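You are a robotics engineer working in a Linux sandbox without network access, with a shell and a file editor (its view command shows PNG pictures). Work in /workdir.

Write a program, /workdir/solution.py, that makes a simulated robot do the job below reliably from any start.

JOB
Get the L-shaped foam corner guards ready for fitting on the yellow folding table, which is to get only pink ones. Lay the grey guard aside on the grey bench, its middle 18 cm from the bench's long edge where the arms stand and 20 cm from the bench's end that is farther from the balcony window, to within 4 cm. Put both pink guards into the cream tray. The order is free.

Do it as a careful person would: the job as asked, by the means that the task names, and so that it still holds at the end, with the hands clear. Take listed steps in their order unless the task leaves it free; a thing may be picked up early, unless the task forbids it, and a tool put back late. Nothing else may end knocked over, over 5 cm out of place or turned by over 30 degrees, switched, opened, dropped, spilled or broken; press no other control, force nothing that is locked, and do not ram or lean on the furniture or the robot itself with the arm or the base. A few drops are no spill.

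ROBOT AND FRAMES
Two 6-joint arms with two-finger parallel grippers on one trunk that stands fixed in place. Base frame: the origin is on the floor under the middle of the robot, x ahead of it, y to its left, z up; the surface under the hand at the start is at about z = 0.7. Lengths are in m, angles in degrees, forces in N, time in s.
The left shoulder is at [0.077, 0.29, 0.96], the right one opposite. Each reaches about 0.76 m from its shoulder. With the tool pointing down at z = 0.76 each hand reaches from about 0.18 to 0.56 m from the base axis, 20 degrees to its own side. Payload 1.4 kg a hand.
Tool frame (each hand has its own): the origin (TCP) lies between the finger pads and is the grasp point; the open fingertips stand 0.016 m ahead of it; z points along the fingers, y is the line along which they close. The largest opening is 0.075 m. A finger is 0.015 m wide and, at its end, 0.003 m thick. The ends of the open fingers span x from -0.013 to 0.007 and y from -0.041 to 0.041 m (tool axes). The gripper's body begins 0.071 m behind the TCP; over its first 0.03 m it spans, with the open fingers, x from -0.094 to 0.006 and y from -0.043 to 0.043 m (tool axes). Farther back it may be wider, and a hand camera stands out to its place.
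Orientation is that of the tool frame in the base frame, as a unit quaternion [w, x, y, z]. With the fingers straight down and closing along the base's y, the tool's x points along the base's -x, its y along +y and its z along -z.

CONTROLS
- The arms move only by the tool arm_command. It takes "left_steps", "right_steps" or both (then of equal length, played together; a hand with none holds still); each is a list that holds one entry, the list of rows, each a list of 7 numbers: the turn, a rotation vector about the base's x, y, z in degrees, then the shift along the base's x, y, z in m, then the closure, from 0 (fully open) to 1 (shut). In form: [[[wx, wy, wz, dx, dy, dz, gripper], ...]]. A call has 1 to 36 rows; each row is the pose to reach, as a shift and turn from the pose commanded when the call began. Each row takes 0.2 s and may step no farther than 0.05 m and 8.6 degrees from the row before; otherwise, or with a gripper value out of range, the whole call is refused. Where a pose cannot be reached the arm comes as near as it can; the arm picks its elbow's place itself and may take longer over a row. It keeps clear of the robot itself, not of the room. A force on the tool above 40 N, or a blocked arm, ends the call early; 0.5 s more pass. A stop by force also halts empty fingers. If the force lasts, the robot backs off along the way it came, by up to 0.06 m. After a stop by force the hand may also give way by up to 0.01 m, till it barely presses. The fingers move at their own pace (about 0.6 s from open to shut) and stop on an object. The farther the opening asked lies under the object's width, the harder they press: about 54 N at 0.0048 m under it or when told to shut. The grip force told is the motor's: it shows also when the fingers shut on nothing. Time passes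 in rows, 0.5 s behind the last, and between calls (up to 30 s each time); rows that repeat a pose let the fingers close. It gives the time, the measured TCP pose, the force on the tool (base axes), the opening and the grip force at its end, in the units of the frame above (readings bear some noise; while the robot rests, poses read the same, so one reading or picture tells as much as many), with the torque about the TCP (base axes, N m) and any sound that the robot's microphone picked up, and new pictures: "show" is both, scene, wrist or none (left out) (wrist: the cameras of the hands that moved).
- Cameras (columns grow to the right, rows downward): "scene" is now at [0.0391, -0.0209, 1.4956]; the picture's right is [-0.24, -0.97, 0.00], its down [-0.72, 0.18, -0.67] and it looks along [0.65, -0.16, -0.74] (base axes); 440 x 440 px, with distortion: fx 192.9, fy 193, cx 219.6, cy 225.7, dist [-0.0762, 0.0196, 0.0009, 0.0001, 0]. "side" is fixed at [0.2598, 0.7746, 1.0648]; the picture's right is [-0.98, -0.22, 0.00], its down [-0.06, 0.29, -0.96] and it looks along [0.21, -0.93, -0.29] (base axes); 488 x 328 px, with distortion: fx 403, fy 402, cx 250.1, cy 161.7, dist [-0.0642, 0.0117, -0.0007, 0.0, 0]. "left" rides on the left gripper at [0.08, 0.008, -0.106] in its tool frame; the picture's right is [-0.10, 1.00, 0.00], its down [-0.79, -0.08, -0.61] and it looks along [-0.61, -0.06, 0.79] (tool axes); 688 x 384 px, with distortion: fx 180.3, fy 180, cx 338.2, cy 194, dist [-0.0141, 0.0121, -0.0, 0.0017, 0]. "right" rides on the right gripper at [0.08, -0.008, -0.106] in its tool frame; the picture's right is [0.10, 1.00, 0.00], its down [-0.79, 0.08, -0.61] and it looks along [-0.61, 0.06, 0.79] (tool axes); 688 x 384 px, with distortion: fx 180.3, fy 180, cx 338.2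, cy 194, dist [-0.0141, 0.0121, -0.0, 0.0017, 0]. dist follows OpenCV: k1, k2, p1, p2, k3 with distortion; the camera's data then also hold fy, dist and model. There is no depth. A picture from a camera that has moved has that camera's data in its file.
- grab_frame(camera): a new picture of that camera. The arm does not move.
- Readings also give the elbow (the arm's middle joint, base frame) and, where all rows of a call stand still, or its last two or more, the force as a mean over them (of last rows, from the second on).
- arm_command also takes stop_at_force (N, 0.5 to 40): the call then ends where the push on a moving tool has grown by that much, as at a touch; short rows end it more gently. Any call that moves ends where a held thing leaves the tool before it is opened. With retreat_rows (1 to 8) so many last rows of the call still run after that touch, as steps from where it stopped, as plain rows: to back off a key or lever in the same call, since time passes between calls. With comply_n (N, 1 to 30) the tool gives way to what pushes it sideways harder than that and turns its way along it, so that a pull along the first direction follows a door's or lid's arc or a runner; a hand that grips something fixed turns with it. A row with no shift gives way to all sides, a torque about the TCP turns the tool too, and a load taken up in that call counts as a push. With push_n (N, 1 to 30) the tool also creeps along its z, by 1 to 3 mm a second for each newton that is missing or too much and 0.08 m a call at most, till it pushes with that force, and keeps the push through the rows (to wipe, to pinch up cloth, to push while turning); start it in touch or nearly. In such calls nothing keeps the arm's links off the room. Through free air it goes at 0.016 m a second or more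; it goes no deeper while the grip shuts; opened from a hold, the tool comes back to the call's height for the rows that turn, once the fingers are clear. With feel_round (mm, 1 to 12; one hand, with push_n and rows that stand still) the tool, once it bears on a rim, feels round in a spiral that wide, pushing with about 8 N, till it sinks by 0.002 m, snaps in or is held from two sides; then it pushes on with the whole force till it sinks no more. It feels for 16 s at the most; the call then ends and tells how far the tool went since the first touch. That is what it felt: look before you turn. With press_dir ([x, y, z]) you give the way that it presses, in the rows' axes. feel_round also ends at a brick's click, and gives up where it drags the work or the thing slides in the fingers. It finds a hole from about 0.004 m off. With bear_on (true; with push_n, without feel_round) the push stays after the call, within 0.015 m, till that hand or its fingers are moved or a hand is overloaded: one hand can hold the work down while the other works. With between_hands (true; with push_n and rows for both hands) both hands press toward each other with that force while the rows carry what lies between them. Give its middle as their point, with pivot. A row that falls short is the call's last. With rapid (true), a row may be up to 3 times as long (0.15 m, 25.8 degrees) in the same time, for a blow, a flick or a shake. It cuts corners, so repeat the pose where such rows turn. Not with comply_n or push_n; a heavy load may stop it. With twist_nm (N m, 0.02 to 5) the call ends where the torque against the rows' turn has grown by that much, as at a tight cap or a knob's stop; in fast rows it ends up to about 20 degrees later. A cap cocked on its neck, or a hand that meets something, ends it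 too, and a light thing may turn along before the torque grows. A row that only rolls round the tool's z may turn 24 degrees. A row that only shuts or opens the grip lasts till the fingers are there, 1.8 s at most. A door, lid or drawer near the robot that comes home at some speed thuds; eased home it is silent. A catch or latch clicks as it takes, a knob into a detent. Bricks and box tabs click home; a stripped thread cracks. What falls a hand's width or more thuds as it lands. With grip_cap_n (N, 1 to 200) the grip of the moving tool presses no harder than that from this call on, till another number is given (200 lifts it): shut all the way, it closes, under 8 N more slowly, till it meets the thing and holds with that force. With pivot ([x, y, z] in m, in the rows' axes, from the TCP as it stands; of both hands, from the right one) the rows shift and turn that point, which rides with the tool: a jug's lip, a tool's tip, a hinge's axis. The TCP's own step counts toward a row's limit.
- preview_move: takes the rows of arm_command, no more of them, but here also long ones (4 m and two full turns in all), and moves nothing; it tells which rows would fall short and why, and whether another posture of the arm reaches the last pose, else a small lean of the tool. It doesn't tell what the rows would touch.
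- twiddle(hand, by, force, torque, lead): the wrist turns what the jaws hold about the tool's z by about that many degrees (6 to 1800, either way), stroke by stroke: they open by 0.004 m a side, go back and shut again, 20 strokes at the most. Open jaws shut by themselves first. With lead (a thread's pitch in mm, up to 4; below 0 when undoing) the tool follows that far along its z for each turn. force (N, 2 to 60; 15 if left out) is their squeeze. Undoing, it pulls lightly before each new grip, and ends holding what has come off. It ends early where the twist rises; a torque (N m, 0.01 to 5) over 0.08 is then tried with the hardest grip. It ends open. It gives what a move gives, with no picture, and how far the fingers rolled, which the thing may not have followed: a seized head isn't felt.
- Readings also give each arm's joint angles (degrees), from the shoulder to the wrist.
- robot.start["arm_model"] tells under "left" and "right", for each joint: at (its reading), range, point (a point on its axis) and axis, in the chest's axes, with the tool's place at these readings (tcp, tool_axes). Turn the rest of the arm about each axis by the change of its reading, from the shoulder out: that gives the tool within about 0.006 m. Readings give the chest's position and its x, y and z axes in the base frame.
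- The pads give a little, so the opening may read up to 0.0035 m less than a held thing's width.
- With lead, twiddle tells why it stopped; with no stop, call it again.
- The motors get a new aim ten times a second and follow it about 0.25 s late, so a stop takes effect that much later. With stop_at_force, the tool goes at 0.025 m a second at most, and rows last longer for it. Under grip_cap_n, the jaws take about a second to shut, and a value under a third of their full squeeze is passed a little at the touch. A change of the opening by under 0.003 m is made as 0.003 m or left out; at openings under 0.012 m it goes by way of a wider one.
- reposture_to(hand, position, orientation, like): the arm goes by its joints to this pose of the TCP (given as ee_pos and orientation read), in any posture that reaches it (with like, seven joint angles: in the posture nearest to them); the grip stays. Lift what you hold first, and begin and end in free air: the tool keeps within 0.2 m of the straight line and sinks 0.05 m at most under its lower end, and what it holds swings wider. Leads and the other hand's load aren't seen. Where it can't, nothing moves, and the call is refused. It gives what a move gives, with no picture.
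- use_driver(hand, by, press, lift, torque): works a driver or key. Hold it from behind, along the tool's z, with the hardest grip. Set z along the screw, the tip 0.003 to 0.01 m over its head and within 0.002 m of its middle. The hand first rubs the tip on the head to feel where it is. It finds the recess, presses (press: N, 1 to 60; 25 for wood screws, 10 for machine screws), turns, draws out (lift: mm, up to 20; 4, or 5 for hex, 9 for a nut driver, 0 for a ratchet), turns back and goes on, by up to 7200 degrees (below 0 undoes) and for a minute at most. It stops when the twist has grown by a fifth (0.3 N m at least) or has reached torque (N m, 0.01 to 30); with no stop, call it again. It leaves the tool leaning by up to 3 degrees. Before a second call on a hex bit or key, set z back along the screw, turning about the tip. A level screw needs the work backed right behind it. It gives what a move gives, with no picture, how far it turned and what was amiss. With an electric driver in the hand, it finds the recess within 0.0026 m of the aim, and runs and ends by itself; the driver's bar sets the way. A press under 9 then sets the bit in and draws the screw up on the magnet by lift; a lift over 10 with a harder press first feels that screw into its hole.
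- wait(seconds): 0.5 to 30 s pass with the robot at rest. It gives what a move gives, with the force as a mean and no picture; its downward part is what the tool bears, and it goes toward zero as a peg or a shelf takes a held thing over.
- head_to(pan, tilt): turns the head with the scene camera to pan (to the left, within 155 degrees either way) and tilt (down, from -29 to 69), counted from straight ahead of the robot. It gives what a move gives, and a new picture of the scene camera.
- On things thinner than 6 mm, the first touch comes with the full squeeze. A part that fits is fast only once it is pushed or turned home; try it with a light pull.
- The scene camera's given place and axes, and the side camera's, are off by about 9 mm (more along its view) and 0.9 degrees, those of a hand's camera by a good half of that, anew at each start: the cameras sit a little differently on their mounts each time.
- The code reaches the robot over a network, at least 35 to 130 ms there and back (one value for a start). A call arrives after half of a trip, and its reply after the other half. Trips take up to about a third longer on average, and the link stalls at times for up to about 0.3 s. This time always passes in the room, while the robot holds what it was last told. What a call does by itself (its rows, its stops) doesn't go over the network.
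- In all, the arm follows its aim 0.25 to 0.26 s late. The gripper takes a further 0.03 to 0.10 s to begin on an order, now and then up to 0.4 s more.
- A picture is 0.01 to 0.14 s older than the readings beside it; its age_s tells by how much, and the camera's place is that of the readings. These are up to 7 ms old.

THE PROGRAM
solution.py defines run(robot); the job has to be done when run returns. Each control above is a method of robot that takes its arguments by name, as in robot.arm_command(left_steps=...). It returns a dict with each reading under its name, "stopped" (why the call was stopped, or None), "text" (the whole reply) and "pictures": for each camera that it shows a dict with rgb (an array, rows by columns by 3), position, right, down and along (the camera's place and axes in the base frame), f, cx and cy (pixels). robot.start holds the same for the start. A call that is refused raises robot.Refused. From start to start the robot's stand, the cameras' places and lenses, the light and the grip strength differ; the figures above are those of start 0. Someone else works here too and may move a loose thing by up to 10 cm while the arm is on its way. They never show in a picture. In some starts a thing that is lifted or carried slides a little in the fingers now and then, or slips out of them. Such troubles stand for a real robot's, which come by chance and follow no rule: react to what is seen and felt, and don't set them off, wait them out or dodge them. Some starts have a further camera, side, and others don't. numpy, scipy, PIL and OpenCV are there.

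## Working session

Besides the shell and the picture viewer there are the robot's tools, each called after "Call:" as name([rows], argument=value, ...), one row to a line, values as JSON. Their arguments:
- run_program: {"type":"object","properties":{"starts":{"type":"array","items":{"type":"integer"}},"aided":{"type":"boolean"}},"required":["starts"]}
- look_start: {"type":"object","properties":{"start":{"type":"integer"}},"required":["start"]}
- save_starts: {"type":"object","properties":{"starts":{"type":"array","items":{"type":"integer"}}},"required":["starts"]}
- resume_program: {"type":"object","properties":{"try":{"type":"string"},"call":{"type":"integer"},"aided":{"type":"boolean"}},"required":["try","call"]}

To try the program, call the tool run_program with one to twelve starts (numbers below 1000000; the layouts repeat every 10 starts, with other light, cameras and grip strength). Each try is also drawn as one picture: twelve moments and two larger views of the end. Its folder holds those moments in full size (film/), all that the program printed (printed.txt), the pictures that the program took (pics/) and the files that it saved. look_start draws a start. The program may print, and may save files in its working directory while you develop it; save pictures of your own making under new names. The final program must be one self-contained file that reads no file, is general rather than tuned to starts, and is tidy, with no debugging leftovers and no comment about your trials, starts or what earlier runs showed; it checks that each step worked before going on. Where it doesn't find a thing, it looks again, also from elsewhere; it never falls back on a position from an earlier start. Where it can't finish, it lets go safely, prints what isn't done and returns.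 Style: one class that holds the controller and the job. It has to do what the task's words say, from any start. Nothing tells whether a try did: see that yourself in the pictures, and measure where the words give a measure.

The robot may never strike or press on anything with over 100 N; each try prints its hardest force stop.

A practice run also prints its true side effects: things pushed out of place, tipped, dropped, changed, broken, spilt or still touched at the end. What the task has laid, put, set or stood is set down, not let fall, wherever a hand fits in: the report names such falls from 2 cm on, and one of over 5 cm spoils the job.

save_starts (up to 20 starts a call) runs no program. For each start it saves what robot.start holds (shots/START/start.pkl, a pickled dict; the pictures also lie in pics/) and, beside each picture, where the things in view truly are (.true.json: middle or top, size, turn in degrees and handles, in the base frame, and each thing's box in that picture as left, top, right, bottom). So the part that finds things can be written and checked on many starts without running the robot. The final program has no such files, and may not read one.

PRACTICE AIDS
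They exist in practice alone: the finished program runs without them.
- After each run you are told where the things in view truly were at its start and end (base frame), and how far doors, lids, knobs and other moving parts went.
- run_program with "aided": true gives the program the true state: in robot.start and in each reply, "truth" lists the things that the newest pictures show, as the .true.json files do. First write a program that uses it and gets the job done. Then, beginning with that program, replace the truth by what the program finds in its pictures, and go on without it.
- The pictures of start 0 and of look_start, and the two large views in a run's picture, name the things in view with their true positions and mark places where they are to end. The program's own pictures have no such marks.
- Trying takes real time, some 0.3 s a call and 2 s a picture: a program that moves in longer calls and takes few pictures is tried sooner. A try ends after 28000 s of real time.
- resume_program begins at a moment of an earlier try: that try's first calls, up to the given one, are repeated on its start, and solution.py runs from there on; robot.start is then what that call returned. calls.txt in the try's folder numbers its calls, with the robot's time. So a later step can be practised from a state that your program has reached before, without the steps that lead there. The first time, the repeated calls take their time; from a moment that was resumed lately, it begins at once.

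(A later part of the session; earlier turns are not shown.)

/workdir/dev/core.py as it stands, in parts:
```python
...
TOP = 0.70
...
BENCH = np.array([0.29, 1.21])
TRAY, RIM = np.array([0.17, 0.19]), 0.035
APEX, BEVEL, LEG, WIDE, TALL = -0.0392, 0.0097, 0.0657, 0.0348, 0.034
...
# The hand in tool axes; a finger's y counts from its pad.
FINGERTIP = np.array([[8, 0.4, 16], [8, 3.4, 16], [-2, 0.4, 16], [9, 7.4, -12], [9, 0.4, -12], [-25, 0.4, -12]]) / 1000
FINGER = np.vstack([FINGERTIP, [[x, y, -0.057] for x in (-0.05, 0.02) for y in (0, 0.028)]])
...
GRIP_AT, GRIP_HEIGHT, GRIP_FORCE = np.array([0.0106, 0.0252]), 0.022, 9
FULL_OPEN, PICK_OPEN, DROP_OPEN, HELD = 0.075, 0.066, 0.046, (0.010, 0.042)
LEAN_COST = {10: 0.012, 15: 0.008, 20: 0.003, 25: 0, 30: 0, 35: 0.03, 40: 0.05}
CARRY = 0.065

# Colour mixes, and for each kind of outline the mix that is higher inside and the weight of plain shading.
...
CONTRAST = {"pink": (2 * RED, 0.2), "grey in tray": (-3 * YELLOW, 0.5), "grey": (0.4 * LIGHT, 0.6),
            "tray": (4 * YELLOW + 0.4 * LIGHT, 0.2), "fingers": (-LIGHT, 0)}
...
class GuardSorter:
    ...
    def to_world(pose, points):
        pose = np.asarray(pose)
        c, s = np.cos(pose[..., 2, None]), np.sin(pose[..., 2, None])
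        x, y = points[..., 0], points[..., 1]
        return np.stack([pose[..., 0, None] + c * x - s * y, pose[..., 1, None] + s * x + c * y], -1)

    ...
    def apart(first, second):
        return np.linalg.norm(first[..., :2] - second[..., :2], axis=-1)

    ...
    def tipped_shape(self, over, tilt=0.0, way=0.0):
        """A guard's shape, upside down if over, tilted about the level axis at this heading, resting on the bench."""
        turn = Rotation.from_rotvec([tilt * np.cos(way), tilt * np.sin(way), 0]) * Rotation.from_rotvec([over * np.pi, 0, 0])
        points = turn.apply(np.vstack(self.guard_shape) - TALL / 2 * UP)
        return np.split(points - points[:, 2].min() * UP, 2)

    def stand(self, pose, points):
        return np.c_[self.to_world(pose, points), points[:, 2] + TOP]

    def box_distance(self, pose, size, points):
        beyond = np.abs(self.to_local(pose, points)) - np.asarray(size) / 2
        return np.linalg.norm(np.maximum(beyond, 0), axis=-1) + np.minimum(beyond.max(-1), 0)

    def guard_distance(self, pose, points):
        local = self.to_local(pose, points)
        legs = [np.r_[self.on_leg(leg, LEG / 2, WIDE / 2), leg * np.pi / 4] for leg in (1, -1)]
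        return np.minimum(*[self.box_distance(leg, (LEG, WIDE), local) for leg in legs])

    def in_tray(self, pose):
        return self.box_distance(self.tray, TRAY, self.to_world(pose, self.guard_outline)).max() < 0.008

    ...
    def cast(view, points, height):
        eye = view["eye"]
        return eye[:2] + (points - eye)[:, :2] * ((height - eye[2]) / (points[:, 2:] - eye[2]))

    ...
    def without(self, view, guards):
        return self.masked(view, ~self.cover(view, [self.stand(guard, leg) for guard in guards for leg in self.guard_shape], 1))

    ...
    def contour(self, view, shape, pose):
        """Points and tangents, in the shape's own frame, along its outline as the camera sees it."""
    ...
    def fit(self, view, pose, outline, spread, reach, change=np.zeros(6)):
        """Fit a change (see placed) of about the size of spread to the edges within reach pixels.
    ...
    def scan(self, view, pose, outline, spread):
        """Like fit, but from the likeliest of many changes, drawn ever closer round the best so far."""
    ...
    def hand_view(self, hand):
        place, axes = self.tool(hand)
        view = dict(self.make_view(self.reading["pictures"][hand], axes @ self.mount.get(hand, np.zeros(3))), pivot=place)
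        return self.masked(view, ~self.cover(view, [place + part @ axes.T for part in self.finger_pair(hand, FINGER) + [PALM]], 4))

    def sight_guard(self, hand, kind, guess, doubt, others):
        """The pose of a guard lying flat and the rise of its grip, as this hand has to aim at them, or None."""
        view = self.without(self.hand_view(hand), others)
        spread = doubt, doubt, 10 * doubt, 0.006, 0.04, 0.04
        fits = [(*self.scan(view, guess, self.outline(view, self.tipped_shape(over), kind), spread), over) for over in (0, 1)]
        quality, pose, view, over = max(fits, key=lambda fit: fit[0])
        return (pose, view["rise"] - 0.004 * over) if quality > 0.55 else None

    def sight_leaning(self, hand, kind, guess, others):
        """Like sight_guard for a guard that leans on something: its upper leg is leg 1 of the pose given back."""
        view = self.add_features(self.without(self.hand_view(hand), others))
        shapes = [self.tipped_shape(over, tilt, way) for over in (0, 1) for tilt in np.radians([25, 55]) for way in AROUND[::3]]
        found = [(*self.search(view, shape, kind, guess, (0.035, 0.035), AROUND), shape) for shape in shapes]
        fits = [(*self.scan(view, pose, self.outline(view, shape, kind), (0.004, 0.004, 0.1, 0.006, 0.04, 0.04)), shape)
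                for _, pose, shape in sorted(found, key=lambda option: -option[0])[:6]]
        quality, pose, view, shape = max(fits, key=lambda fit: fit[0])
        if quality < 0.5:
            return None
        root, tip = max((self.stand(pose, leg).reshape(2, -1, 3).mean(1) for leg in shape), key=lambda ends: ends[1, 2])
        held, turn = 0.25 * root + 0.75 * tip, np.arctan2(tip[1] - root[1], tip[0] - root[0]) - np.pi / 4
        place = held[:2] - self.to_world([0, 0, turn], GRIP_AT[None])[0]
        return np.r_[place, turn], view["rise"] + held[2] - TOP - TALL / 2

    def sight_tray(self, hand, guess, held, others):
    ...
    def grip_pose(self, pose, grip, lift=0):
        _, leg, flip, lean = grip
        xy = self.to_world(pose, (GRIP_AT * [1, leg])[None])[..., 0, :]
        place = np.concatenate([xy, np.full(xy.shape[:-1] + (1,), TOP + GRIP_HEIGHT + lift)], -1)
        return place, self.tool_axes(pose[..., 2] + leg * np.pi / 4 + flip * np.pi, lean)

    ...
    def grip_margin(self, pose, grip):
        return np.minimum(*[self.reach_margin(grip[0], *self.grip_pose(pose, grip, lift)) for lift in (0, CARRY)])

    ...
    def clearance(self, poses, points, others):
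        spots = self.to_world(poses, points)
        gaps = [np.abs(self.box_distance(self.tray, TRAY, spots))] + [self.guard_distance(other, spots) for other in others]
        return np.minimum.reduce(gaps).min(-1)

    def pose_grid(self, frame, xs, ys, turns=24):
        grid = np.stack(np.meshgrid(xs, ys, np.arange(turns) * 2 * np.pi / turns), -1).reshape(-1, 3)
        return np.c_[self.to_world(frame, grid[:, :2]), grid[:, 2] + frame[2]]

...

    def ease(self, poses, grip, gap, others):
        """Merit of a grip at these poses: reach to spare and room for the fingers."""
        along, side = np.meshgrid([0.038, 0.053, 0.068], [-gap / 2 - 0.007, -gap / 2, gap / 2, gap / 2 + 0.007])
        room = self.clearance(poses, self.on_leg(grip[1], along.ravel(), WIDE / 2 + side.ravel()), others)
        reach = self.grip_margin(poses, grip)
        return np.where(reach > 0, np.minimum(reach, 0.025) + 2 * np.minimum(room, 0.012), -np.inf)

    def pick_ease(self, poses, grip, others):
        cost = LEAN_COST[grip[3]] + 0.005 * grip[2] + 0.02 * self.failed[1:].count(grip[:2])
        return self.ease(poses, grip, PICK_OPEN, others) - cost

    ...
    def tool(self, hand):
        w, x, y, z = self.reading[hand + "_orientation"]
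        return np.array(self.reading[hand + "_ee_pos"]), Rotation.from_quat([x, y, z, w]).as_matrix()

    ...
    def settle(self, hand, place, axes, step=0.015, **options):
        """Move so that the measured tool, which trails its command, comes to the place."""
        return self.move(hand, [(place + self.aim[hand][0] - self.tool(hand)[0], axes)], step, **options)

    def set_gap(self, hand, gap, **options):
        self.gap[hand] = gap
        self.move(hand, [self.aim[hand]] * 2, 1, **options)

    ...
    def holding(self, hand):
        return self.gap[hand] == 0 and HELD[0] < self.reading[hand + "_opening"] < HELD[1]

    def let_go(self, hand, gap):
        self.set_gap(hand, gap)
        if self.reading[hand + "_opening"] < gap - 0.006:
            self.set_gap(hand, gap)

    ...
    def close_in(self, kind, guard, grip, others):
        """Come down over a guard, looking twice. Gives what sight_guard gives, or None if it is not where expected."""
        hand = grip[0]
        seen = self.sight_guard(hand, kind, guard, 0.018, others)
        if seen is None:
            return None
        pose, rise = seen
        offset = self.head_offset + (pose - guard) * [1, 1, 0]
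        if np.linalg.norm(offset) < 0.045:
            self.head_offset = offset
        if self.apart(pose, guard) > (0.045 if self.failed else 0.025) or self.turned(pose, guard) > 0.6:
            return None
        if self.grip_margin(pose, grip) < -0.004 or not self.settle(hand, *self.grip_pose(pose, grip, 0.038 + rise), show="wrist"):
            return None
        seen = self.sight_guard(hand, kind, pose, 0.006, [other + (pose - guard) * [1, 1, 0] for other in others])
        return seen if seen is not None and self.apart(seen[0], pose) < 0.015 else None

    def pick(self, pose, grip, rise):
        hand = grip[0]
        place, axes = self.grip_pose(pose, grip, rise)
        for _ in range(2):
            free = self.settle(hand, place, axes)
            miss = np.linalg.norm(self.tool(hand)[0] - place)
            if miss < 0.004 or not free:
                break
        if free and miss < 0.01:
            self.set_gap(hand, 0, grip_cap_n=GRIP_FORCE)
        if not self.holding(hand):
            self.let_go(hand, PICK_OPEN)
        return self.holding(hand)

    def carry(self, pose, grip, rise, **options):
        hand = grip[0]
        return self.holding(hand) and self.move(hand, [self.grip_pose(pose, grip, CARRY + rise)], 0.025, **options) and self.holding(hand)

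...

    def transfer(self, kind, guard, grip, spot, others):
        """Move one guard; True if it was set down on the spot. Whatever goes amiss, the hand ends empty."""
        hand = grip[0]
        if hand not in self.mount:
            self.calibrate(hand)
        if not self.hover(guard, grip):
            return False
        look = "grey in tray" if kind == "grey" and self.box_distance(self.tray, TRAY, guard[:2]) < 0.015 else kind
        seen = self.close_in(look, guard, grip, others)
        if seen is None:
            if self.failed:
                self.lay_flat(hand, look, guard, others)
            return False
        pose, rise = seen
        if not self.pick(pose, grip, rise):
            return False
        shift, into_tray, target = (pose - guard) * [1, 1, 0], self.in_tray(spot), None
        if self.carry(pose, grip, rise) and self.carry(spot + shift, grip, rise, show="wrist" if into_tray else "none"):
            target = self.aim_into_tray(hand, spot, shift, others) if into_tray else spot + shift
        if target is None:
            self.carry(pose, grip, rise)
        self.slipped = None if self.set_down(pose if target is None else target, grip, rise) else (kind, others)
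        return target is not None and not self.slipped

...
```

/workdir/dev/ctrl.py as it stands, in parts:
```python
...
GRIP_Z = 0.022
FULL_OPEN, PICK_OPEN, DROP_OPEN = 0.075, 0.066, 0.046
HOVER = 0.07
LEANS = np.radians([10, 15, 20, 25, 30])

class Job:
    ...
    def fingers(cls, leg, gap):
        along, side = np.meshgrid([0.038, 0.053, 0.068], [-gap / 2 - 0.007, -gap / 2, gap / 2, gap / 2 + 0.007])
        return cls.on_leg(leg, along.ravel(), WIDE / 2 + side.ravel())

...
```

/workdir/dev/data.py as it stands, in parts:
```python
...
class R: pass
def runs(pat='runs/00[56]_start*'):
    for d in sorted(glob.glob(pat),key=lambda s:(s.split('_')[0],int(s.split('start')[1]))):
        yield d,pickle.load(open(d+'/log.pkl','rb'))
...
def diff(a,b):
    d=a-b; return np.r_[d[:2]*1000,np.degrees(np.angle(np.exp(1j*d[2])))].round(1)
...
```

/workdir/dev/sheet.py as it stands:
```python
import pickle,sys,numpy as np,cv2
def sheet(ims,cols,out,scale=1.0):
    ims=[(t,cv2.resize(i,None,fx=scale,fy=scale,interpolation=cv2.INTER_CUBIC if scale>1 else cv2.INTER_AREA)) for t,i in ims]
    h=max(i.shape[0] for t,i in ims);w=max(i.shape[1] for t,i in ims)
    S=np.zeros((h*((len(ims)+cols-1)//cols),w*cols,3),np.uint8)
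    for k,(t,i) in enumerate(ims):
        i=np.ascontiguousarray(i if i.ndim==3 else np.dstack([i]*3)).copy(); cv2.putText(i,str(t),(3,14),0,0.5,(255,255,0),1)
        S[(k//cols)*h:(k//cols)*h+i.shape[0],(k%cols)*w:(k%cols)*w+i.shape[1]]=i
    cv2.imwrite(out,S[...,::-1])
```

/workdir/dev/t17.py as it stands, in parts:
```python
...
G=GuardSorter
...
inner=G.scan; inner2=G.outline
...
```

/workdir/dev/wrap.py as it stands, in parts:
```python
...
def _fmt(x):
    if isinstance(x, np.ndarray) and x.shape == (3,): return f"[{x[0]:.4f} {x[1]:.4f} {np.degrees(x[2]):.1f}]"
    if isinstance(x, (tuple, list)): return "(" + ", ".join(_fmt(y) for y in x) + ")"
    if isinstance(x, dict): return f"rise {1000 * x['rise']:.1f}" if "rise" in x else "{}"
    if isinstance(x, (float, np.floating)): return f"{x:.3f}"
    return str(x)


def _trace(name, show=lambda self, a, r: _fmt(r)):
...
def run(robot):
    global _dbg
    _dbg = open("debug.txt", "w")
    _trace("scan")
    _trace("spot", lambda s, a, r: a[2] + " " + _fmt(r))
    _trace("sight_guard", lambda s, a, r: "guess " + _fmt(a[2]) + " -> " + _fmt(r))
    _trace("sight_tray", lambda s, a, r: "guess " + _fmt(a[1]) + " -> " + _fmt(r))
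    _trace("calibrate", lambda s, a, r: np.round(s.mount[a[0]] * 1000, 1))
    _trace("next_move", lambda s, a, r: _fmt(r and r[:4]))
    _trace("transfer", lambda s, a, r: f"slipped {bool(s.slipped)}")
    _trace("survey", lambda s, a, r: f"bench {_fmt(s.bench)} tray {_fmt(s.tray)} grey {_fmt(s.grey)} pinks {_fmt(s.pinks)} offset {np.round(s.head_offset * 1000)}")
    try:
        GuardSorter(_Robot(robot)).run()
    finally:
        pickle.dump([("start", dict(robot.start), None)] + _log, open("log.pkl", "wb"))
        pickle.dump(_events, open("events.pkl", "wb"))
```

View /workdir/dev/out.png

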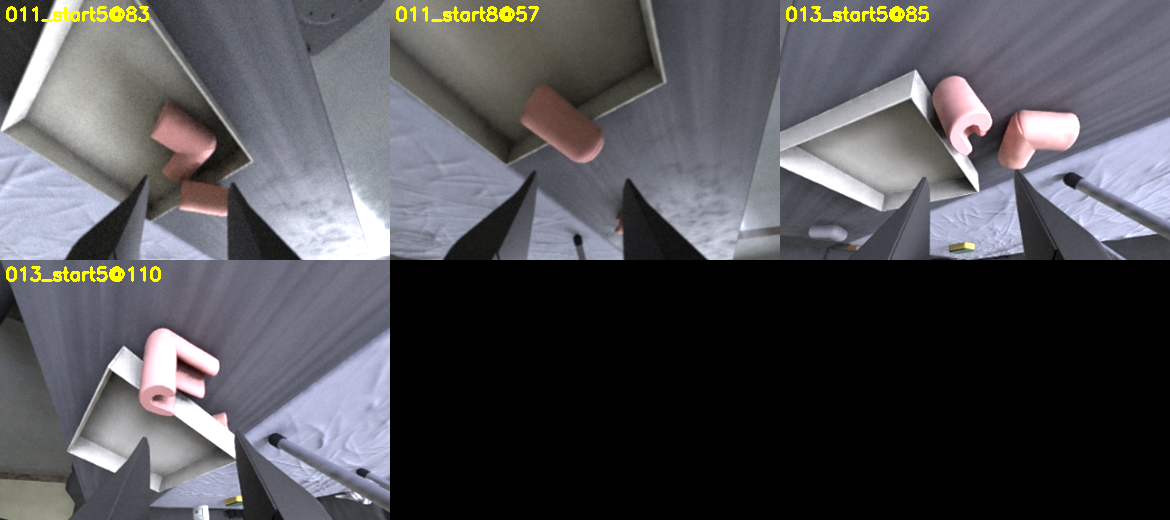

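```bash
cd /workdir && cp dev/core.py dev/core_v2.py && python3 - <<'E'
s=open('dev/core.py').read()
def rep(old,new,n=1):
    global s
    assert s.count(old)==n,(s.count(old),old)
    s=s.replace(old,new)
def between(a,b): return s[s.index(a):s.index(b)]

rep('''[[8, 0.4, 16], [8, 3.4, 16], [-2, 0.4, 16], [9, 7.4, -12], [9, 0.4, -12], [-25, 0.4, -12]]''',
    '''[[8, 0.4, 16], [8, 3.4, 16], [-2, 0.4, 16], [9, 0.4, -12], [9, 7.4, -12], [-25, 0.4, -12]]''')
rep('''FULL_OPEN, PICK_OPEN, DROP_OPEN, HELD = 0.075, 0.066, 0.046, (0.010, 0.042)
''','''FULL_OPEN, PICK_OPEN, DROP_OPEN = 0.075, 0.066, 0.046
HELD, WELL_HELD = (0.008, 0.042), 0.016
''')
rep('''CARRY = 0.065
''','''CARRY, OVER_RIM, SHALLOW = 0.065, 0.034, 0.014
''')
rep('''    def in_tray(self, pose):
''','''    def wall_distance(self, tray, poses, points):
        """Distance of points from the tray's walls; negative beyond them, as seen from a guard at these poses."""
        return np.sign(self.box_distance(tray, TRAY, poses[..., None, :2])) * self.box_distance(tray, TRAY, points)

    def in_tray(self, pose):
''')
rep(between("    def sight_guard","    def sight_leaning"),'''    def unhidden_outline(self, view, shape, kind, guess, tray):
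        """Like outline, less what the tray's walls hide of a guard that lies at guess."""
        def outline(pose):
            points, tangents = self.contour(view, shape, pose)
            room = self.wall_distance(tray, guess, self.cast(view, self.stand(np.r_[guess[:2], pose[2]], points), TOP + RIM))
            keep = room >= min(0.003, np.median(room))
            return points[keep], tangents[keep], *CONTRAST[kind]
        return outline

    def sight_guard(self, hand, kind, guess, doubt, others, shift=0):
        """The pose of a guard lying flat and the rise of its grip, as this hand has to aim at them, or None."""
        view = self.without(self.hand_view(hand), [other + shift for other in others])
        outlines = [self.unhidden_outline(view, self.tipped_shape(over), kind, guess, self.tray + shift) for over in (0, 1)]
        fits = [(*self.scan(view, guess, outlines[over], (doubt, doubt, 10 * doubt, 0.006, 0.04, 0.04)), over) for over in (0, 1)]
        quality, pose, view, over = max(fits, key=lambda fit: fit[0])
        return (pose, view["rise"] - 0.004 * over) if quality > 0.55 else None

''')
rep('''        return np.r_[place, turn], view["rise"] + held[2] - TOP - TALL / 2
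''','''        return np.r_[place, turn], view["rise"] + max(held[2] - TOP - TALL / 2, OVER_RIM)
''')
rep('''        """Like sight_guard for a guard that leans on something: its upper leg is leg 1 of the pose given back."""''',
    '''        """Like sight_guard for a guard that leans on something: leg 1 is its upper leg, to be taken above the tray's rim."""''')
rep('''        gaps = [np.abs(self.box_distance(self.tray, TRAY, spots))] + [self.guard_distance(other, spots) for other in others]
''','''        gaps = [self.wall_distance(self.tray, poses, spots)] + [self.guard_distance(other, spots) for other in others]
''')
rep(between("    def ease(","    def pick_ease"),'''    def finger_marks(self, grip, gap, depth=1.0):
        """Where the fingers stand round a guard, in its frame, with this share of their tapered ends let down."""
        place, axes = self.grip_pose(np.zeros(3), grip)
        finger = np.vstack([FINGERTIP[:3], FINGERTIP[:3] + depth * (FINGERTIP[3:] - FINGERTIP[:3])]) + [0, gap / 2, 0]
        return (place + np.vstack([finger, finger * [1, -1, 1]]) @ axes.T)[:, :2]

    def ease(self, poses, grip, gap, others):
        """Merit of a grip at these poses: reach to spare and room for the fingers."""
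        room = self.clearance(poses, self.finger_marks(grip, gap), others)
        reach = self.grip_margin(poses, grip)
        return np.where(reach > 0, np.minimum(reach, 0.025) + 2 * np.minimum(room, 0.015), -np.inf)

''')
rep('''        seen = self.sight_guard(hand, kind, pose, 0.006, [other + (pose - guard) * [1, 1, 0] for other in others])
''','''        seen = self.sight_guard(hand, kind, pose, 0.006, others, (pose - guard) * [1, 1, 0])
''')
rep('''        if not self.holding(hand):
            self.let_go(hand, PICK_OPEN)
        return self.holding(hand)
''','''        if not self.holding(hand) or self.reading[hand + "_opening"] < WELL_HELD:
            self.let_go(hand, PICK_OPEN)
        return self.holding(hand)
''')
rep('''    def transfer(self''','''    def pull_clear(self, guard, grip, rise, shift, others):
        """Take a crowded guard by its top, with a fingertip in the gap beside it, and draw it into the open."""
        marks, steps = self.finger_marks(grip, PICK_OPEN, 0.4), np.linspace(-1, 1, 31)
        entries, ends = (self.pose_grid(guard, span * steps, span * steps, 1) for span in (0.016, 0.03))
        play = max(self.clearance(guard, self.guard_outline, others), -0.005)
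        room = np.minimum(self.clearance(entries, marks, others) - play, self.guard_distance(guard, self.to_world(entries, marks)).min(-1))
        best = np.argmax(np.minimum(room, 0.008) - 0.1 * self.apart(entries, guard))
        merit = np.minimum(self.clearance(ends, self.guard_outline, others), 0.025) + self.ease(ends, grip, PICK_OPEN, others)
        merit -= 0.1 * self.apart(ends, guard) + np.maximum(self.box_distance(self.bench, BENCH, ends[:, :2]) + 0.05, 0)
        if room[best] > 0 and self.pick(entries[best] + shift, grip, rise + SHALLOW):
            end = entries[best] + shift + ends[merit.argmax()] - guard
            self.settle(grip[0], *self.grip_pose(end, grip, rise + SHALLOW + 0.006), 0.01)
            self.let_go(grip[0], DROP_OPEN)

    def transfer(self''')
rep('''        if not self.pick(pose, grip, rise):
            return False
        shift, into_tray, target = (pose - guard) * [1, 1, 0], self.in_tray(spot), None
''','''        shift, into_tray, target = (pose - guard) * [1, 1, 0], self.in_tray(spot), None
        if self.clearance(pose - shift, self.finger_marks(grip, PICK_OPEN), others) < 0.007:
            self.pull_clear(pose - shift, grip, rise, shift, others)
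            return False
        if not self.pick(pose, grip, rise):
            return False
''')
open('dev/core.py','w').write(s)
E
cat > dev/t33.py <<'E'
from t17 import *
rooms=[];dd=[]
for pat in ('runs/012*','runs/013*'):
  for d,L in runs(pat):
    E=pickle.load(open(d+'/events.pkl','rb')); r=R(); r.start=L[0][1]; j=G(r)
    for i,(name,st,a,res) in enumerate(E):
        if name!='sight_guard' or st['n']>110: continue
        tr=next(e for e in E[i:] if e[0]=='transfer'); kind,guard,grip,spot,others=tr[2]
        j.mount=st['mount']; j.tray=st['tray']; j.bench=st['bench']; j.reading=L[st['n']][1]
        qs=[]
        def sc(*b):
            r=inner(j,*b); qs.append(round(r[0],2)); return r
        j.scan=sc
        new=j.sight_guard(*a[:4],others,(a[2]-guard)*[1,1,0])
        room=None if new is None else round(1000*float(j.clearance(np.r_[guard[:2],new[0][2]],j.finger_marks(grip,PICK_OPEN),others)),1)
        print(d[5:],st['n'],a[1],qs,'old',res is not None,'new',None if new is None else (diff(new[0],res[0] if res else a[2]),round(1000*new[1],1)),'room',room)
E
python3 dev/t33.py
```

```text
012_start0 6 grey in tray [np.float64(0.82), np.float64(0.59)] old True new (array([0., 0., 0.]), np.float64(-3.4)) room 15.1
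012_start0 7 grey in tray [np.float64(0.8), np.float64(0.64)] old True new (array([0., 0., 0.]), np.float64(-2.3)) room 15.3
012_start0 20 pink [np.float64(0.8), np.float64(0.56)] old True new (array([0., 0., 0.]), np.float64(6.5)) room 46.3
012_start0 21 pink [np.float64(0.78), np.float64(0.55)] old True new (array([0., 0., 0.]), np.float64(5.5)) room 46.3
012_start0 34 pink [np.float64(0.75), np.float64(0.47)] old True new (array([0., 0., 0.]), np.float64(5.4)) room 257.3
012_start0 35 pink [np.float64(0.82), np.float64(0.6)] old True new (array([0., 0., 0.]), np.float64(5.2)) room 257.6
012_start0 47 pink [np.float64(0.68), np.float64(0.49)] old True new (array([0., 0., 0.]), np.float64(-3.2)) room 106.5
012_start0 48 pink [np.float64(0.68), np.float64(0.45)] old True new (array([0., 0., 0.]), np.float64(-2.1)) room 106.0
012_start1 6 grey in tray [np.float64(0.71), np.float64(0.62)] old True new (array([0., 0., 0.]), np.float64(9.0)) room 14.8
012_start1 7 grey in tray [np.float64(0.75), np.float64(0.59)] old True new (array([0., 0., 0.]), np.float64(8.7)) room 14.8
012_start1 21 pink [np.float64(0.79), np.float64(0.54)] old True new (array([0., 0., 0.]), np.float64(-1.9)) room 60.1
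012_start1 22 pink [np.float64(0.82), np.float64(0.58)] old True new (array([0., 0., 0.]), np.float64(-0.7)) room 60.2
012_start1 35 pink [np.float64(0.83), np.float64(0.55)] old True new (array([0., 0., 0.]), np.float64(-2.7)) room 249.8
012_start1 36 pink [np.float64(0.81), np.float64(0.58)] old True new (array([0., 0., 0.]), np.float64(-2.2)) room 250.0
012_start1 48 pink [np.float64(0.79), np.float64(0.6)] old True new (array([0., 0., 0.]), np.float64(9.3)) room 69.9
012_start1 49 pink [np.float64(0.71), np.float64(0.53)] old True new (array([0., 0., 0.]), np.float64(9.2)) room 69.6
012_start2 6 grey in tray [np.float64(0.82), np.float64(0.61)] old True new (array([0., 0., 0.]), np.float64(-3.2)) room 13.4
012_start2 7 grey in tray [np.float64(0.78), np.float64(0.64)] old True new (array([0., 0., 0.]), np.float64(-1.9)) room 13.4
012_start2 20 pink [np.float64(0.82), np.float64(0.5)] old True new (array([0., 0., 0.]), np.float64(3.8)) room 46.0
012_start2 21 pink [np.float64(0.77), np.float64(0.53)] old True new (array([0., 0., 0.]), np.float64(3.0)) room 46.0
012_start2 34 pink [np.float64(0.77), np.float64(0.51)] old True new (array([0., 0., 0.]), np.float64(1.4)) room 250.4
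012_start2 35 pink [np.float64(0.84), np.float64(0.53)] old True new (array([0., 0., 0.]), np.float64(1.1)) room 250.4
012_start2 48 pink [np.float64(0.8), np.float64(0.6)] old True new (array([0., 0., 0.]), np.float64(-4.0)) room 151.9
012_start2 49 pink [np.float64(0.83), np.float64(0.6)] old True new (array([0., 0., 0.]), np.float64(-2.9)) room 151.5
013_start3 16 grey in tray [np.float64(0.88), np.float64(0.62)] old True new (array([0., 0., 0.]), np.float64(3.3)) room 17.4
013_start3 17 grey in tray [np.float64(0.79), np.float64(0.62)] old True new (array([0., 0., 0.]), np.float64(3.8)) room 17.4
013_start3 31 pink [np.float64(0.81), np.float64(0.69)] old True new (array([0., 0., 0.]), np.float64(0.6)) room 101.1
013_start3 35 pink [np.float64(0.86), np.float64(0.64)] old True new (array([0., 0., 0.]), np.float64(-0.2)) room 45.3
013_start3 36 pink [np.float64(0.75), np.float64(0.6)] old True new (array([0., 0., 0.]), np.float64(-0.9)) room 45.3
013_start3 49 pink [np.float64(0.88), np.float64(0.61)] old True new (array([-1.5, -1.4, -1.3]), np.float64(0.5)) room -26.7
013_start3 50 pink [np.float64(0.79), np.float64(0.71)] old True new (array([ 0.4, -1. , -0.5]), np.float64(-0.6)) room -26.6
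013_start3 64 pink [np.float64(0.83), np.float64(0.55)] old True new (array([0., 0., 0.]), np.float64(-1.4)) room 248.2
013_start3 65 pink [np.float64(0.79), np.float64(0.55)] old True new (array([0., 0., 0.]), np.float64(-2.1)) room 248.2
013_start3 78 pink [np.float64(0.78), np.float64(0.6)] old True new (array([0., 0., 0.]), np.float64(5.9)) room 89.7
013_start3 79 pink [np.float64(0.81), np.float64(0.59)] old True new (array([0., 0., 0.]), np.float64(5.8)) room 89.5
013_start4 16 grey in tray [np.float64(0.83), np.float64(0.68)] old True new (array([0., 0., 0.]), np.float64(0.5)) room 14.9
013_start4 17 grey in tray [np.float64(0.82), np.float64(0.64)] old True new (array([0., 0., 0.]), np.float64(1.8)) room 14.9
013_start4 31 pink [np.float64(0.68), np.float64(0.39)] old True new (array([0., 0., 0.]), np.float64(-3.5)) room 61.3
013_start4 35 pink [np.float64(0.72), np.float64(0.49)] old True new (array([0., 0., 0.]), np.float64(-1.0)) room 63.7
013_start4 36 pink [np.float64(0.67), np.float64(0.49)] old True new (array([0., 0., 0.]), np.float64(-0.2)) room 63.7
013_start4 49 pink [np.float64(0.83), np.float64(0.62)] old True new (array([-0.1, -0.7,  0.3]), np.float64(0.3)) room -47.8
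013_start4 50 pink [np.float64(0.77), np.float64(0.53)] old True new (array([-0.6, -0.7,  0.2]), np.float64(3.1)) room -47.6
013_start4 63 pink [np.float64(0.76), np.float64(0.47)] old True new (array([0., 0., 0.]), np.float64(-1.7)) room 251.0
013_start4 64 pink [np.float64(0.72), np.float64(0.53)] old True new (array([0., 0., 0.]), np.float64(-1.1)) room 250.9
013_start4 77 pink [np.float64(0.81), np.float64(0.55)] old True new (array([0., 0., 0.]), np.float64(1.1)) room 72.7
013_start4 78 pink [np.float64(0.69), np.float64(0.54)] old True new (array([0., 0., 0.]), np.float64(1.8)) room 72.6
013_start5 12 grey in tray [np.float64(0.87), np.float64(0.58)] old True new (array([0., 0., 0.]), np.float64(6.4)) room 20.2
013_start5 13 grey in tray [np.float64(0.78), np.float64(0.59)] old True new (array([0., 0., 0.]), np.float64(3.2)) room 20.4
013_start5 22 grey in tray [np.float64(0.74), np.float64(0.51)] old True new (array([-0.1, -0.2, -0. ]), np.float64(4.1)) room 19.8
013_start5 34 grey in tray [np.float64(0.86), np.float64(0.56)] old True new (array([-0.1,  0.1, -0. ]), np.float64(6.6)) room -17.0
013_start5 35 grey in tray [np.float64(0.78), np.float64(0.59)] old True new (array([-0., -0.,  0.]), np.float64(7.0)) room -17.1
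013_start5 44 grey in tray [np.float64(0.73), np.float64(0.68)] old True new (array([0., 0., 0.]), np.float64(4.9)) room 14.2
013_start5 45 grey in tray [np.float64(0.76), np.float64(0.59)] old True new (array([0., 0., 0.]), np.float64(3.6)) room 14.3
013_start5 53 grey in tray [np.float64(0.7), np.float64(0.76)] old True new (array([-3. , -3.7,  0.8]), np.float64(4.8)) room 11.1
013_start5 54 grey in tray [np.float64(0.73), np.float64(0.76)] old True new (array([0.1, 0.2, 1.6]), np.float64(-1.6)) room 11.0
013_start5 67 pink [np.float64(0.8), np.float64(0.37)] old False new (array([  0.1, -15.4,  -0.8]), np.float64(0.9)) room 31.8
013_start5 71 pink [np.float64(0.77), np.float64(0.37)] old False new (array([  4.3, -19. ,  -1.3]), np.float64(1.3)) room 30.8
013_start5 87 pink [np.float64(0.24), np.float64(0.23)] old False new None room None
013_start5 91 pink [np.float64(0.32), np.float64(0.15)] old False new None room None
013_start5 95 pink [np.float64(0.65), np.float64(0.56)] old False new (array([ 7. ,  4.9, -0.4]), np.float64(-8.4)) room -12.9
```

```bash
cd /workdir && python3 - <<'E'
s=open('dev/wrap.py').read()
s=s.replace('''    _trace("calibrate"''','''    _trace("sight_leaning", lambda s, a, r: "guess " + _fmt(a[2]) + " -> " + _fmt(r))
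    _trace("pull_clear", lambda s, a, r: _fmt(a[0]))
    _trace("calibrate"''')
open('dev/wrap.py','w').write(s)
E
cat dev/core.py dev/wrap.py > solution.py; python3 -c "import solution"; sed -n '18,22p;40,44p;62,66p;83,87p' runs/013_start5/calls.txt | cut -c1-150
```

```text
18 45.4 s arm_command
19 48.8 s arm_command
20 50.0 s head_to
21 56.4 s arm_command
22 57.6 s arm_command
40 106.0 s arm_command
41 110.2 s arm_command
42 111.3 s head_to
43 117.8 s arm_command
44 119.0 s arm_command
62 159.2 s arm_command
63 163.5 s arm_command
64 164.6 s head_to
65 174.2 s arm_command
66 177.3 s arm_command
83 224.4 s arm_command
84 227.9 s arm_command
85 229.0 s head_to
86 238.7 s arm_command
87 240.0 s arm_command
```

Call:
resume_program(try="013_start5", call=20, aided=true)

```text
start 5: the program ran to its end; ended at 259 s after 86 calls; force stops 0; side effects: guard tray was pushed out of place; picture: runs/014_start5/film.png
truly, at the start (base frame, m): spare corner guard middle [0.512, -0.13, 0.719], turned -90.0 degrees; grey bench top [0.465, 0.055, 0.7], turned -90.0 degrees; corner guard middle [0.492, 0.07, 0.717], turned -90.0 degrees; guard tray middle [0.49, -0.13, 0.717], turned -90.0 degrees; corner guard middle [0.512, 0.23, 0.717], turned -90.0 degrees
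truly, at the end (base frame, m): spare corner guard middle [0.494, -0.339, 0.717], turned 2.0 degrees; grey bench top [0.465, 0.055, 0.7], turned -90.0 degrees; corner guard middle [0.417, -0.143, 0.719], turned -92.0 degrees; guard tray middle [0.427, -0.204, 0.717], turned -46.0 degrees; corner guard middle [0.443, -0.238, 0.719], turned -96.0 degrees
truly, parts that move: spray bottle trigger turns from 0 (shut) to 20 (open) degrees: -0 at the start, -0 to -0 on the way, -0 at the end; inner table legs turns from 0 (shut) to 60 (open) degrees: -0 at the start, -0 to -0 on the way, -0 at the end
Done: the grey guard lies aside and both pink guards are in the tray.
```

```bash
cd /workdir && grep -v "> scan\|> spot" runs/014_start5/debug.txt | cut -c1-190 | head -75
```

```text
  1   51.2 head_to {'pan': -8, 'tilt': 55}
      truth spare corner guard [0.539, -0.133, 0.719] 2.0 90
      truth corner guard [0.492, 0.07, 0.717] 0.0 90
      truth guard tray [0.49, -0.13, 0.717] 0.0 0
      truth corner guard [0.512, 0.23, 0.717] 0.0 90
      > survey bench [0.4588 0.0510 -0.1] tray [0.4851 -0.1317 0.7] grey [0.5394 -0.1309 26.0] pinks ([0.4890 0.0719 3.2], [0.5112 0.2290 -3.7]) offset [0. 0. 0.]
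      > next_move (grey, [0.5394 -0.1309 26.0], (right, 1, 0, 30), [0.5029 -0.3291 29.9])
  2   56.9 calibrate/transfer    right  [ 0.4087 -0.1045  0.9019] [-2.6, -3.0, -0.3] 0.0661 0.1 
      > calibrate [ 6.7 -0.2  1.5]
  3   60.0 hover/transfer        right  [ 0.494  -0.1235  0.8462] [-7.1, -1.5, -0.2] 0.0661 0.1 
  4   61.3 hover/transfer        right  [ 0.5209 -0.1136  0.8075] [-5.8, -1.2, 1.5] 0.0661 0.1 
      > sight_guard guess [0.5394 -0.1309 26.0] -> ([0.5384 -0.1308 1.6], 0.006)
  5   63.4 close_in/transfer     right  [ 0.548  -0.1061  0.7642] [-4.9, -1.3, 1.3] 0.0661 0.0 
      > sight_guard guess [0.5384 -0.1308 1.6] -> ([0.5359 -0.1265 1.0], 0.007)
  6   65.1 pick/pull_clear       right  [ 0.5463 -0.1011  0.758 ] [5.0, 0.1, 5.2] 0.0661 0.0 
  7   66.3 pick/pull_clear       right  [ 0.5481 -0.0962  0.7563] [6.4, -0.7, 6.5] 0.0661 0.1 
  8   67.6 set_gap/let_go        right  [ 0.5481 -0.0961  0.7561] [3.4, -0.3, 6.7] 0.0661 0.2 
      > pull_clear [0.5394 -0.1309 1.0]
      > transfer slipped False
  9   69.2 park/survey           right  [ 0.5152 -0.1013  0.7909] [0.5, -0.3, -2.1] 0.0661 0.1 
 10   73.4 park/survey           right  [ 0.2214 -0.5507  0.9514] [-2.0, 2.9, -0.4] 0.0661 0.0 
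 11   74.5 head_to {'pan': -8, 'tilt': 55}
      truth spare corner guard [0.53, -0.129, 0.719] 3.0 90
      truth corner guard [0.492, 0.07, 0.717] 0.0 90
      truth guard tray [0.481, -0.126, 0.717] 1.0 0
      truth corner guard [0.512, 0.23, 0.717] 0.0 90
      > survey bench [0.4575 0.0517 -0.2] tray [0.4751 -0.1273 1.3] grey [0.5289 -0.1251 20.7] pinks ([0.4886 0.0715 4.7], [0.5086 0.2295 1.4]) offset [-1.  0.  0.]
      > next_move (grey, [0.5289 -0.1251 20.7], (right, 1, 0, 30), [0.5014 -0.3084 29.8])
 12   81.7 hover/transfer        right  [ 0.487  -0.1227  0.8456] [-6.6, -1.5, 0.6] 0.0661 0.2 
 13   83.0 hover/transfer        right  [ 0.5121 -0.1132  0.8076] [-4.4, -2.9, 0.4] 0.0661 0.1 
      > sight_guard guess [0.5289 -0.1251 20.7] -> ([0.5281 -0.1248 1.9], 0.007)
 14   85.0 close_in/transfer     right  [ 0.5389 -0.0968  0.7672] [-3.5, -2.8, 1.2] 0.0661 0.0 
      > sight_guard guess [0.5281 -0.1248 1.9] -> ([0.5259 -0.1215 1.3], 0.008)
 15   86.7 pick/pull_clear       right  [ 0.5409 -0.0888  0.7578] [4.4, 1.1, 4.7] 0.0661 0.2 
 16   87.9 pick/pull_clear       right  [ 0.5385 -0.0891  0.7562] [4.5, 0.6, 5.4] 0.0661 0.5 
 17   89.2 set_gap/let_go        right  [ 0.5385 -0.0891  0.7562] [3.4, 0.8, 5.7] 0.0661 0.5 
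      > pull_clear [0.5289 -0.1251 1.3]
      > transfer slipped False
 18   90.8 park/survey           right  [ 0.4993 -0.102   0.7935] [1.8, -0.3, -2.6] 0.0661 0.1 
 19   95.0 park/survey           right  [ 0.2228 -0.5513  0.9504] [-1.7, 3.1, -1.7] 0.0661 0.1 
 20   96.2 head_to {'pan': -8, 'tilt': 55}
      truth spare corner guard [0.515, -0.13, 0.719] 2.0 90
      truth corner guard [0.492, 0.07, 0.717] 0.0 90
      truth guard tray [0.466, -0.127, 0.717] 0.0 0
      truth corner guard [0.512, 0.23, 0.717] 0.0 90
      > survey bench [0.4568 0.0508 -0.2] tray [0.4585 -0.1280 -0.3] grey [0.5098 -0.1325 0.5] pinks ([0.4880 0.0714 5.1], [0.5120 0.2305 -6.1]) offset [-2.  0.  0.]
      > next_move (grey, [0.5098 -0.1325 0.5], (right, -1, 0, 30), [0.5008 -0.3293 -0.2])
 21  102.1 hover/transfer        right  [ 0.4739 -0.1747  0.8463] [-0.6, -0.3, 0.0] 0.0661 0.2 
 22  103.4 hover/transfer        right  [ 0.5    -0.1651  0.8069] [-4.5, -3.1, 1.3] 0.0661 0.0 
      > sight_guard guess [0.5098 -0.1325 0.5] -> ([0.5268 -0.1213 -2.9], 0.006)
 23  105.5 close_in/transfer     right  [ 0.5402 -0.1481  0.7664] [-5.1, -2.6, 1.7] 0.0661 0.0 
      > sight_guard guess [0.5268 -0.1213 -2.9] -> ([0.5224 -0.1182 -3.5], 0.004)
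 24  107.5 pick/pull_clear       right  [ 0.5257 -0.145   0.7392] [4.3, 1.4, -0.7] 0.0661 0.1 
 25  108.5 pick/pull_clear       right  [ 0.5129 -0.1465  0.7338] [4.5, 2.9, -2.0] 0.0661 0.3 
 26  114.3 set_gap/pick          right  [ 0.5093 -0.1459  0.7331] [6.3, 3.6, 0.0] 0.0017 11.3 
 27  116.0 set_gap/let_go        right  [ 0.5069 -0.1466  0.7327] [-1.7, -0.8, -0.8] 0.0655 0.0 
      > pull_clear [0.5098 -0.1325 -3.5]
      > transfer slipped False
 28  117.6 park/survey           right  [ 0.506  -0.1478  0.792 ] [0.9, 0.7, -2.2] 0.0655 0.0 
 29  121.0 park/survey           right  [ 0.2221 -0.5512  0.9533] [-2.1, 3.7, -1.4] 0.0655 0.2 
 30  122.2 head_to {'pan': -8, 'tilt': 55}
      truth spare corner guard [0.438, -0.168, 0.719] 87.0 90
      truth corner guard [0.492, 0.07, 0.717] 0.0 90
      truth guard tray [0.433, -0.2, 0.717] 44.0 0
      truth corner guard [0.512, 0.23, 0.717] 0.0 90
      > survey bench [0.4740 0.0626 -0.1] tray [0.4422 -0.1910 44.0] grey [0.4485 -0.1582 91.6] pinks ([0.5046 0.0819 4.5], [0.5269 0.2425 1.8]) offset [15. 12.  0.]
      > next_move (grey, [0.4485 -0.1582 91.6], (right, -1, 0, 30), [0.5079 -0.3425 89.9])
 31  128.8 hover/transfer        right  [ 0.4262 -0.17    0.845 ] [-3.9, -1.9, 0.9] 0.0655 0.1 
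 32  130.0 hover/transfer        right  [ 0.4558 -0.1591  0.8047] [-3.6, -1.5, 1.3] 0.0655 0.0 
      > sight_guard guess [0.4485 -0.1582 91.6] -> ([0.4362 -0.1610 84.5], 0.008)
 33  131.9 close_in/transfer     right  [ 0.4668 -0.149   0.7718] [-0.4, -0.6, 2.5] 0.0655 0.0 
      > sight_guard guess [0.4362 -0.1610 84.5] -> ([0.4336 -0.1600 84.2], 0.007)
 34  133.9 pick/transfer         right  [ 0.4598 -0.1517  0.7298] [0.5, -1.5, 2.3] 0.0655 0.1 
 35  137.9 set_gap/pick          right  [ 0.459  -0.1518  0.7289] [-0.9, -1.2, 2.6] 0.028 5.3 
 36  139.3 carry/transfer        right  [ 0.4567 -0.1555  0.7894] [-0.3, 0.0, -2.1] 0.0266 4.4 
```

View /workdir/runs/014_start5/film.png

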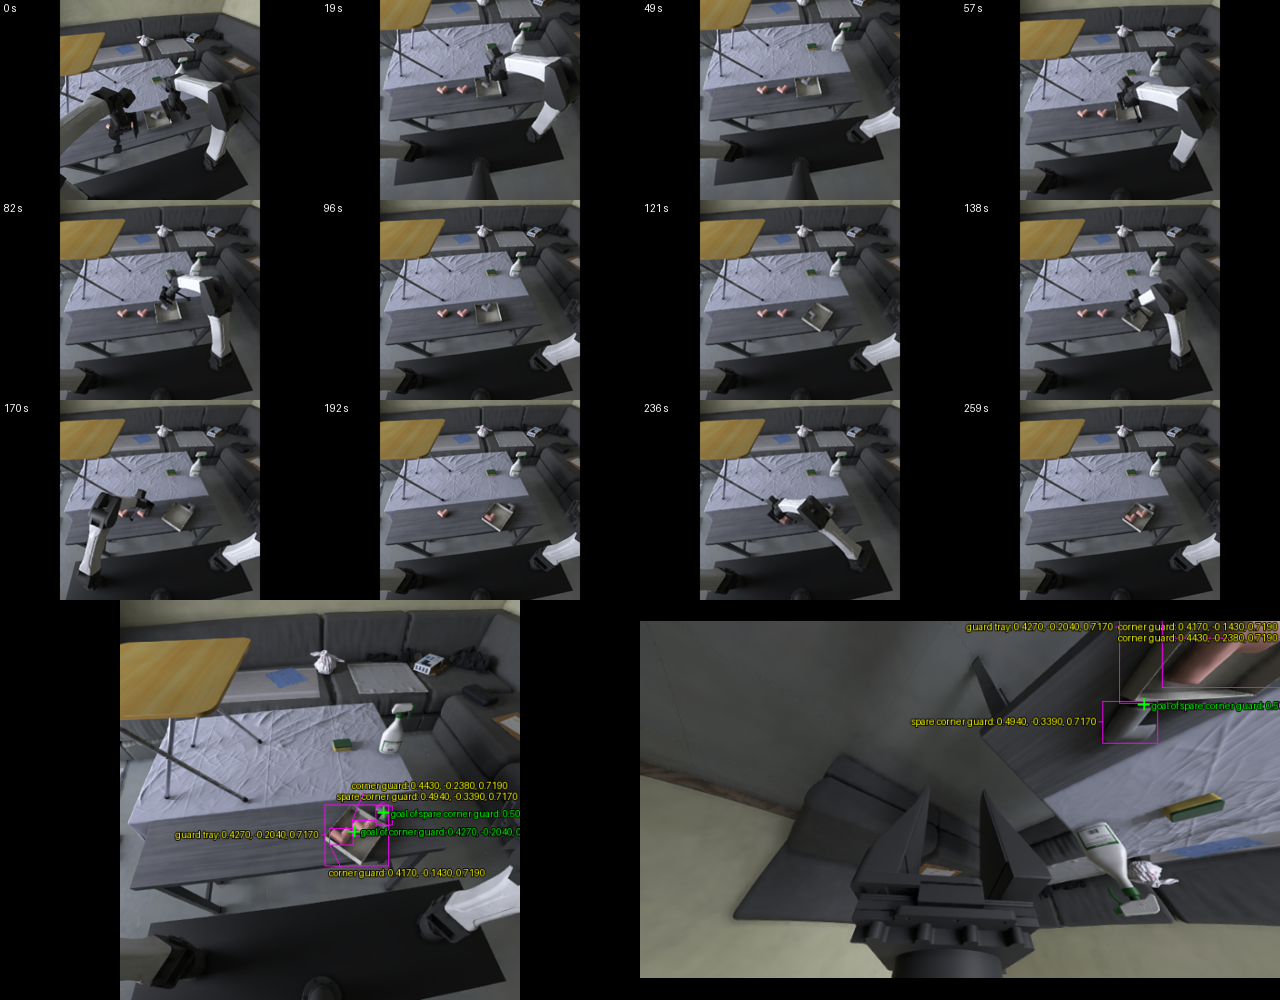

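```bash
cd /workdir && python3 - <<'E'
s=open('dev/core.py').read()
def rep(old,new,n=1):
    global s
    assert s.count(old)==n,(s.count(old),old)
    s=s.replace(old,new)
def between(a,b): return s[s.index(a):s.index(b)]
rep('''FULL_OPEN, PICK_OPEN, DROP_OPEN = 0.075, 0.066, 0.046
HELD, WELL_HELD = (0.008, 0.042), 0.016
''','''FULL_OPEN, PICK_OPEN, DROP_OPEN, PINCH, HELD = 0.075, 0.066, 0.046, 0.016, (0.008, 0.042)
''')
rep(between("    def pick(self","    def carry"),'''    def line_up(self, pose, grip, rise):
        """Come down to just over the rim in short steps, which take up the joints' friction; True if right above the grip."""
        for _ in range(3):
            for lift in (0.07, 0.06, 0.05, 0.04, 0.032, 0.024):
                place, axes = self.grip_pose(pose, grip, rise + lift)
                if not self.settle(grip[0], place, axes):
                    return False
            if self.apart(self.tool(grip[0])[0], place) < 0.0025:
                return True
        return False

    def pick(self, pose, grip, rise):
        """Lower the hand and close it; it shuts fully only on something as thick as a guard."""
        hand = grip[0]
        place, axes = self.grip_pose(pose, grip, rise)
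        for _ in range(2):
            free = self.settle(hand, place, axes)
            miss = np.linalg.norm(self.tool(hand)[0] - place)
            if not (free and 0.004 < miss < 0.013):
                break
        if free and miss < 0.01:
            self.set_gap(hand, PINCH, grip_cap_n=GRIP_FORCE)
            if PINCH + 0.003 < self.reading[hand + "_opening"] < HELD[1]:
                self.gap[hand] = 0
            else:
                self.let_go(hand, PICK_OPEN)
        return self.holding(hand)

''')
rep('''        if room[best] > 0 and self.pick(entries[best] + shift, grip, rise + SHALLOW):
            end = entries[best] + shift + ends[merit.argmax()] - guard
            self.settle(grip[0], *self.grip_pose(end, grip, rise + SHALLOW + 0.006), 0.01)
''','''        entry, rise = entries[best] + shift, rise + SHALLOW
        if room[best] > 0 and self.line_up(entry, grip, rise) and self.pick(entry, grip, rise):
            for _ in range(2):
                self.settle(grip[0], *self.grip_pose(entry + ends[merit.argmax()] - guard, grip, rise + 0.006), 0.01)
''')
open('dev/core.py','w').write(s)
s=open('dev/wrap.py').read()
s=s.replace('''    _trace("calibrate"''','''    _trace("line_up", lambda s, a, r: f"{r} aim {np.round(s.grip_pose(a[0], a[1], a[2])[0], 4)}")
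    _trace("pick", lambda s, a, r: f"{r} aim {np.round(s.grip_pose(a[0], a[1], a[2])[0], 4)}")
    _trace("calibrate"''')
open('dev/wrap.py','w').write(s)
E
cat dev/core.py dev/wrap.py > solution.py; python3 -c "import solution"
```

```text
(no output)
```

Call:
resume_program(try="013_start5", call=20, aided=true)

```text
start 5: the program ran to its end; ended at 226 s after 76 calls; force stops 0; side effects: none; picture: runs/015_start5/film.png
truly, at the start (base frame, m): spare corner guard middle [0.512, -0.13, 0.719], turned -90.0 degrees; grey bench top [0.465, 0.055, 0.7], turned -90.0 degrees; corner guard middle [0.492, 0.07, 0.717], turned -90.0 degrees; guard tray middle [0.49, -0.13, 0.717], turned -90.0 degrees; corner guard middle [0.512, 0.23, 0.717], turned -90.0 degrees
truly, at the end (base frame, m): spare corner guard middle [0.495, -0.339, 0.717], turned -64.0 degrees; grey bench top [0.465, 0.055, 0.7], turned -90.0 degrees; corner guard middle [0.455, -0.083, 0.719], turned -140.0 degrees; guard tray middle [0.481, -0.132, 0.717], turned -90.0 degrees; corner guard middle [0.514, -0.157, 0.719], turned -89.0 degrees
truly, parts that move: inner table legs turns from 0 (shut) to 60 (open) degrees: -0 at the start, -0 to -0 on the way, -0 at the end
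Done: the grey guard lies aside and both pink guards are in the tray.
```

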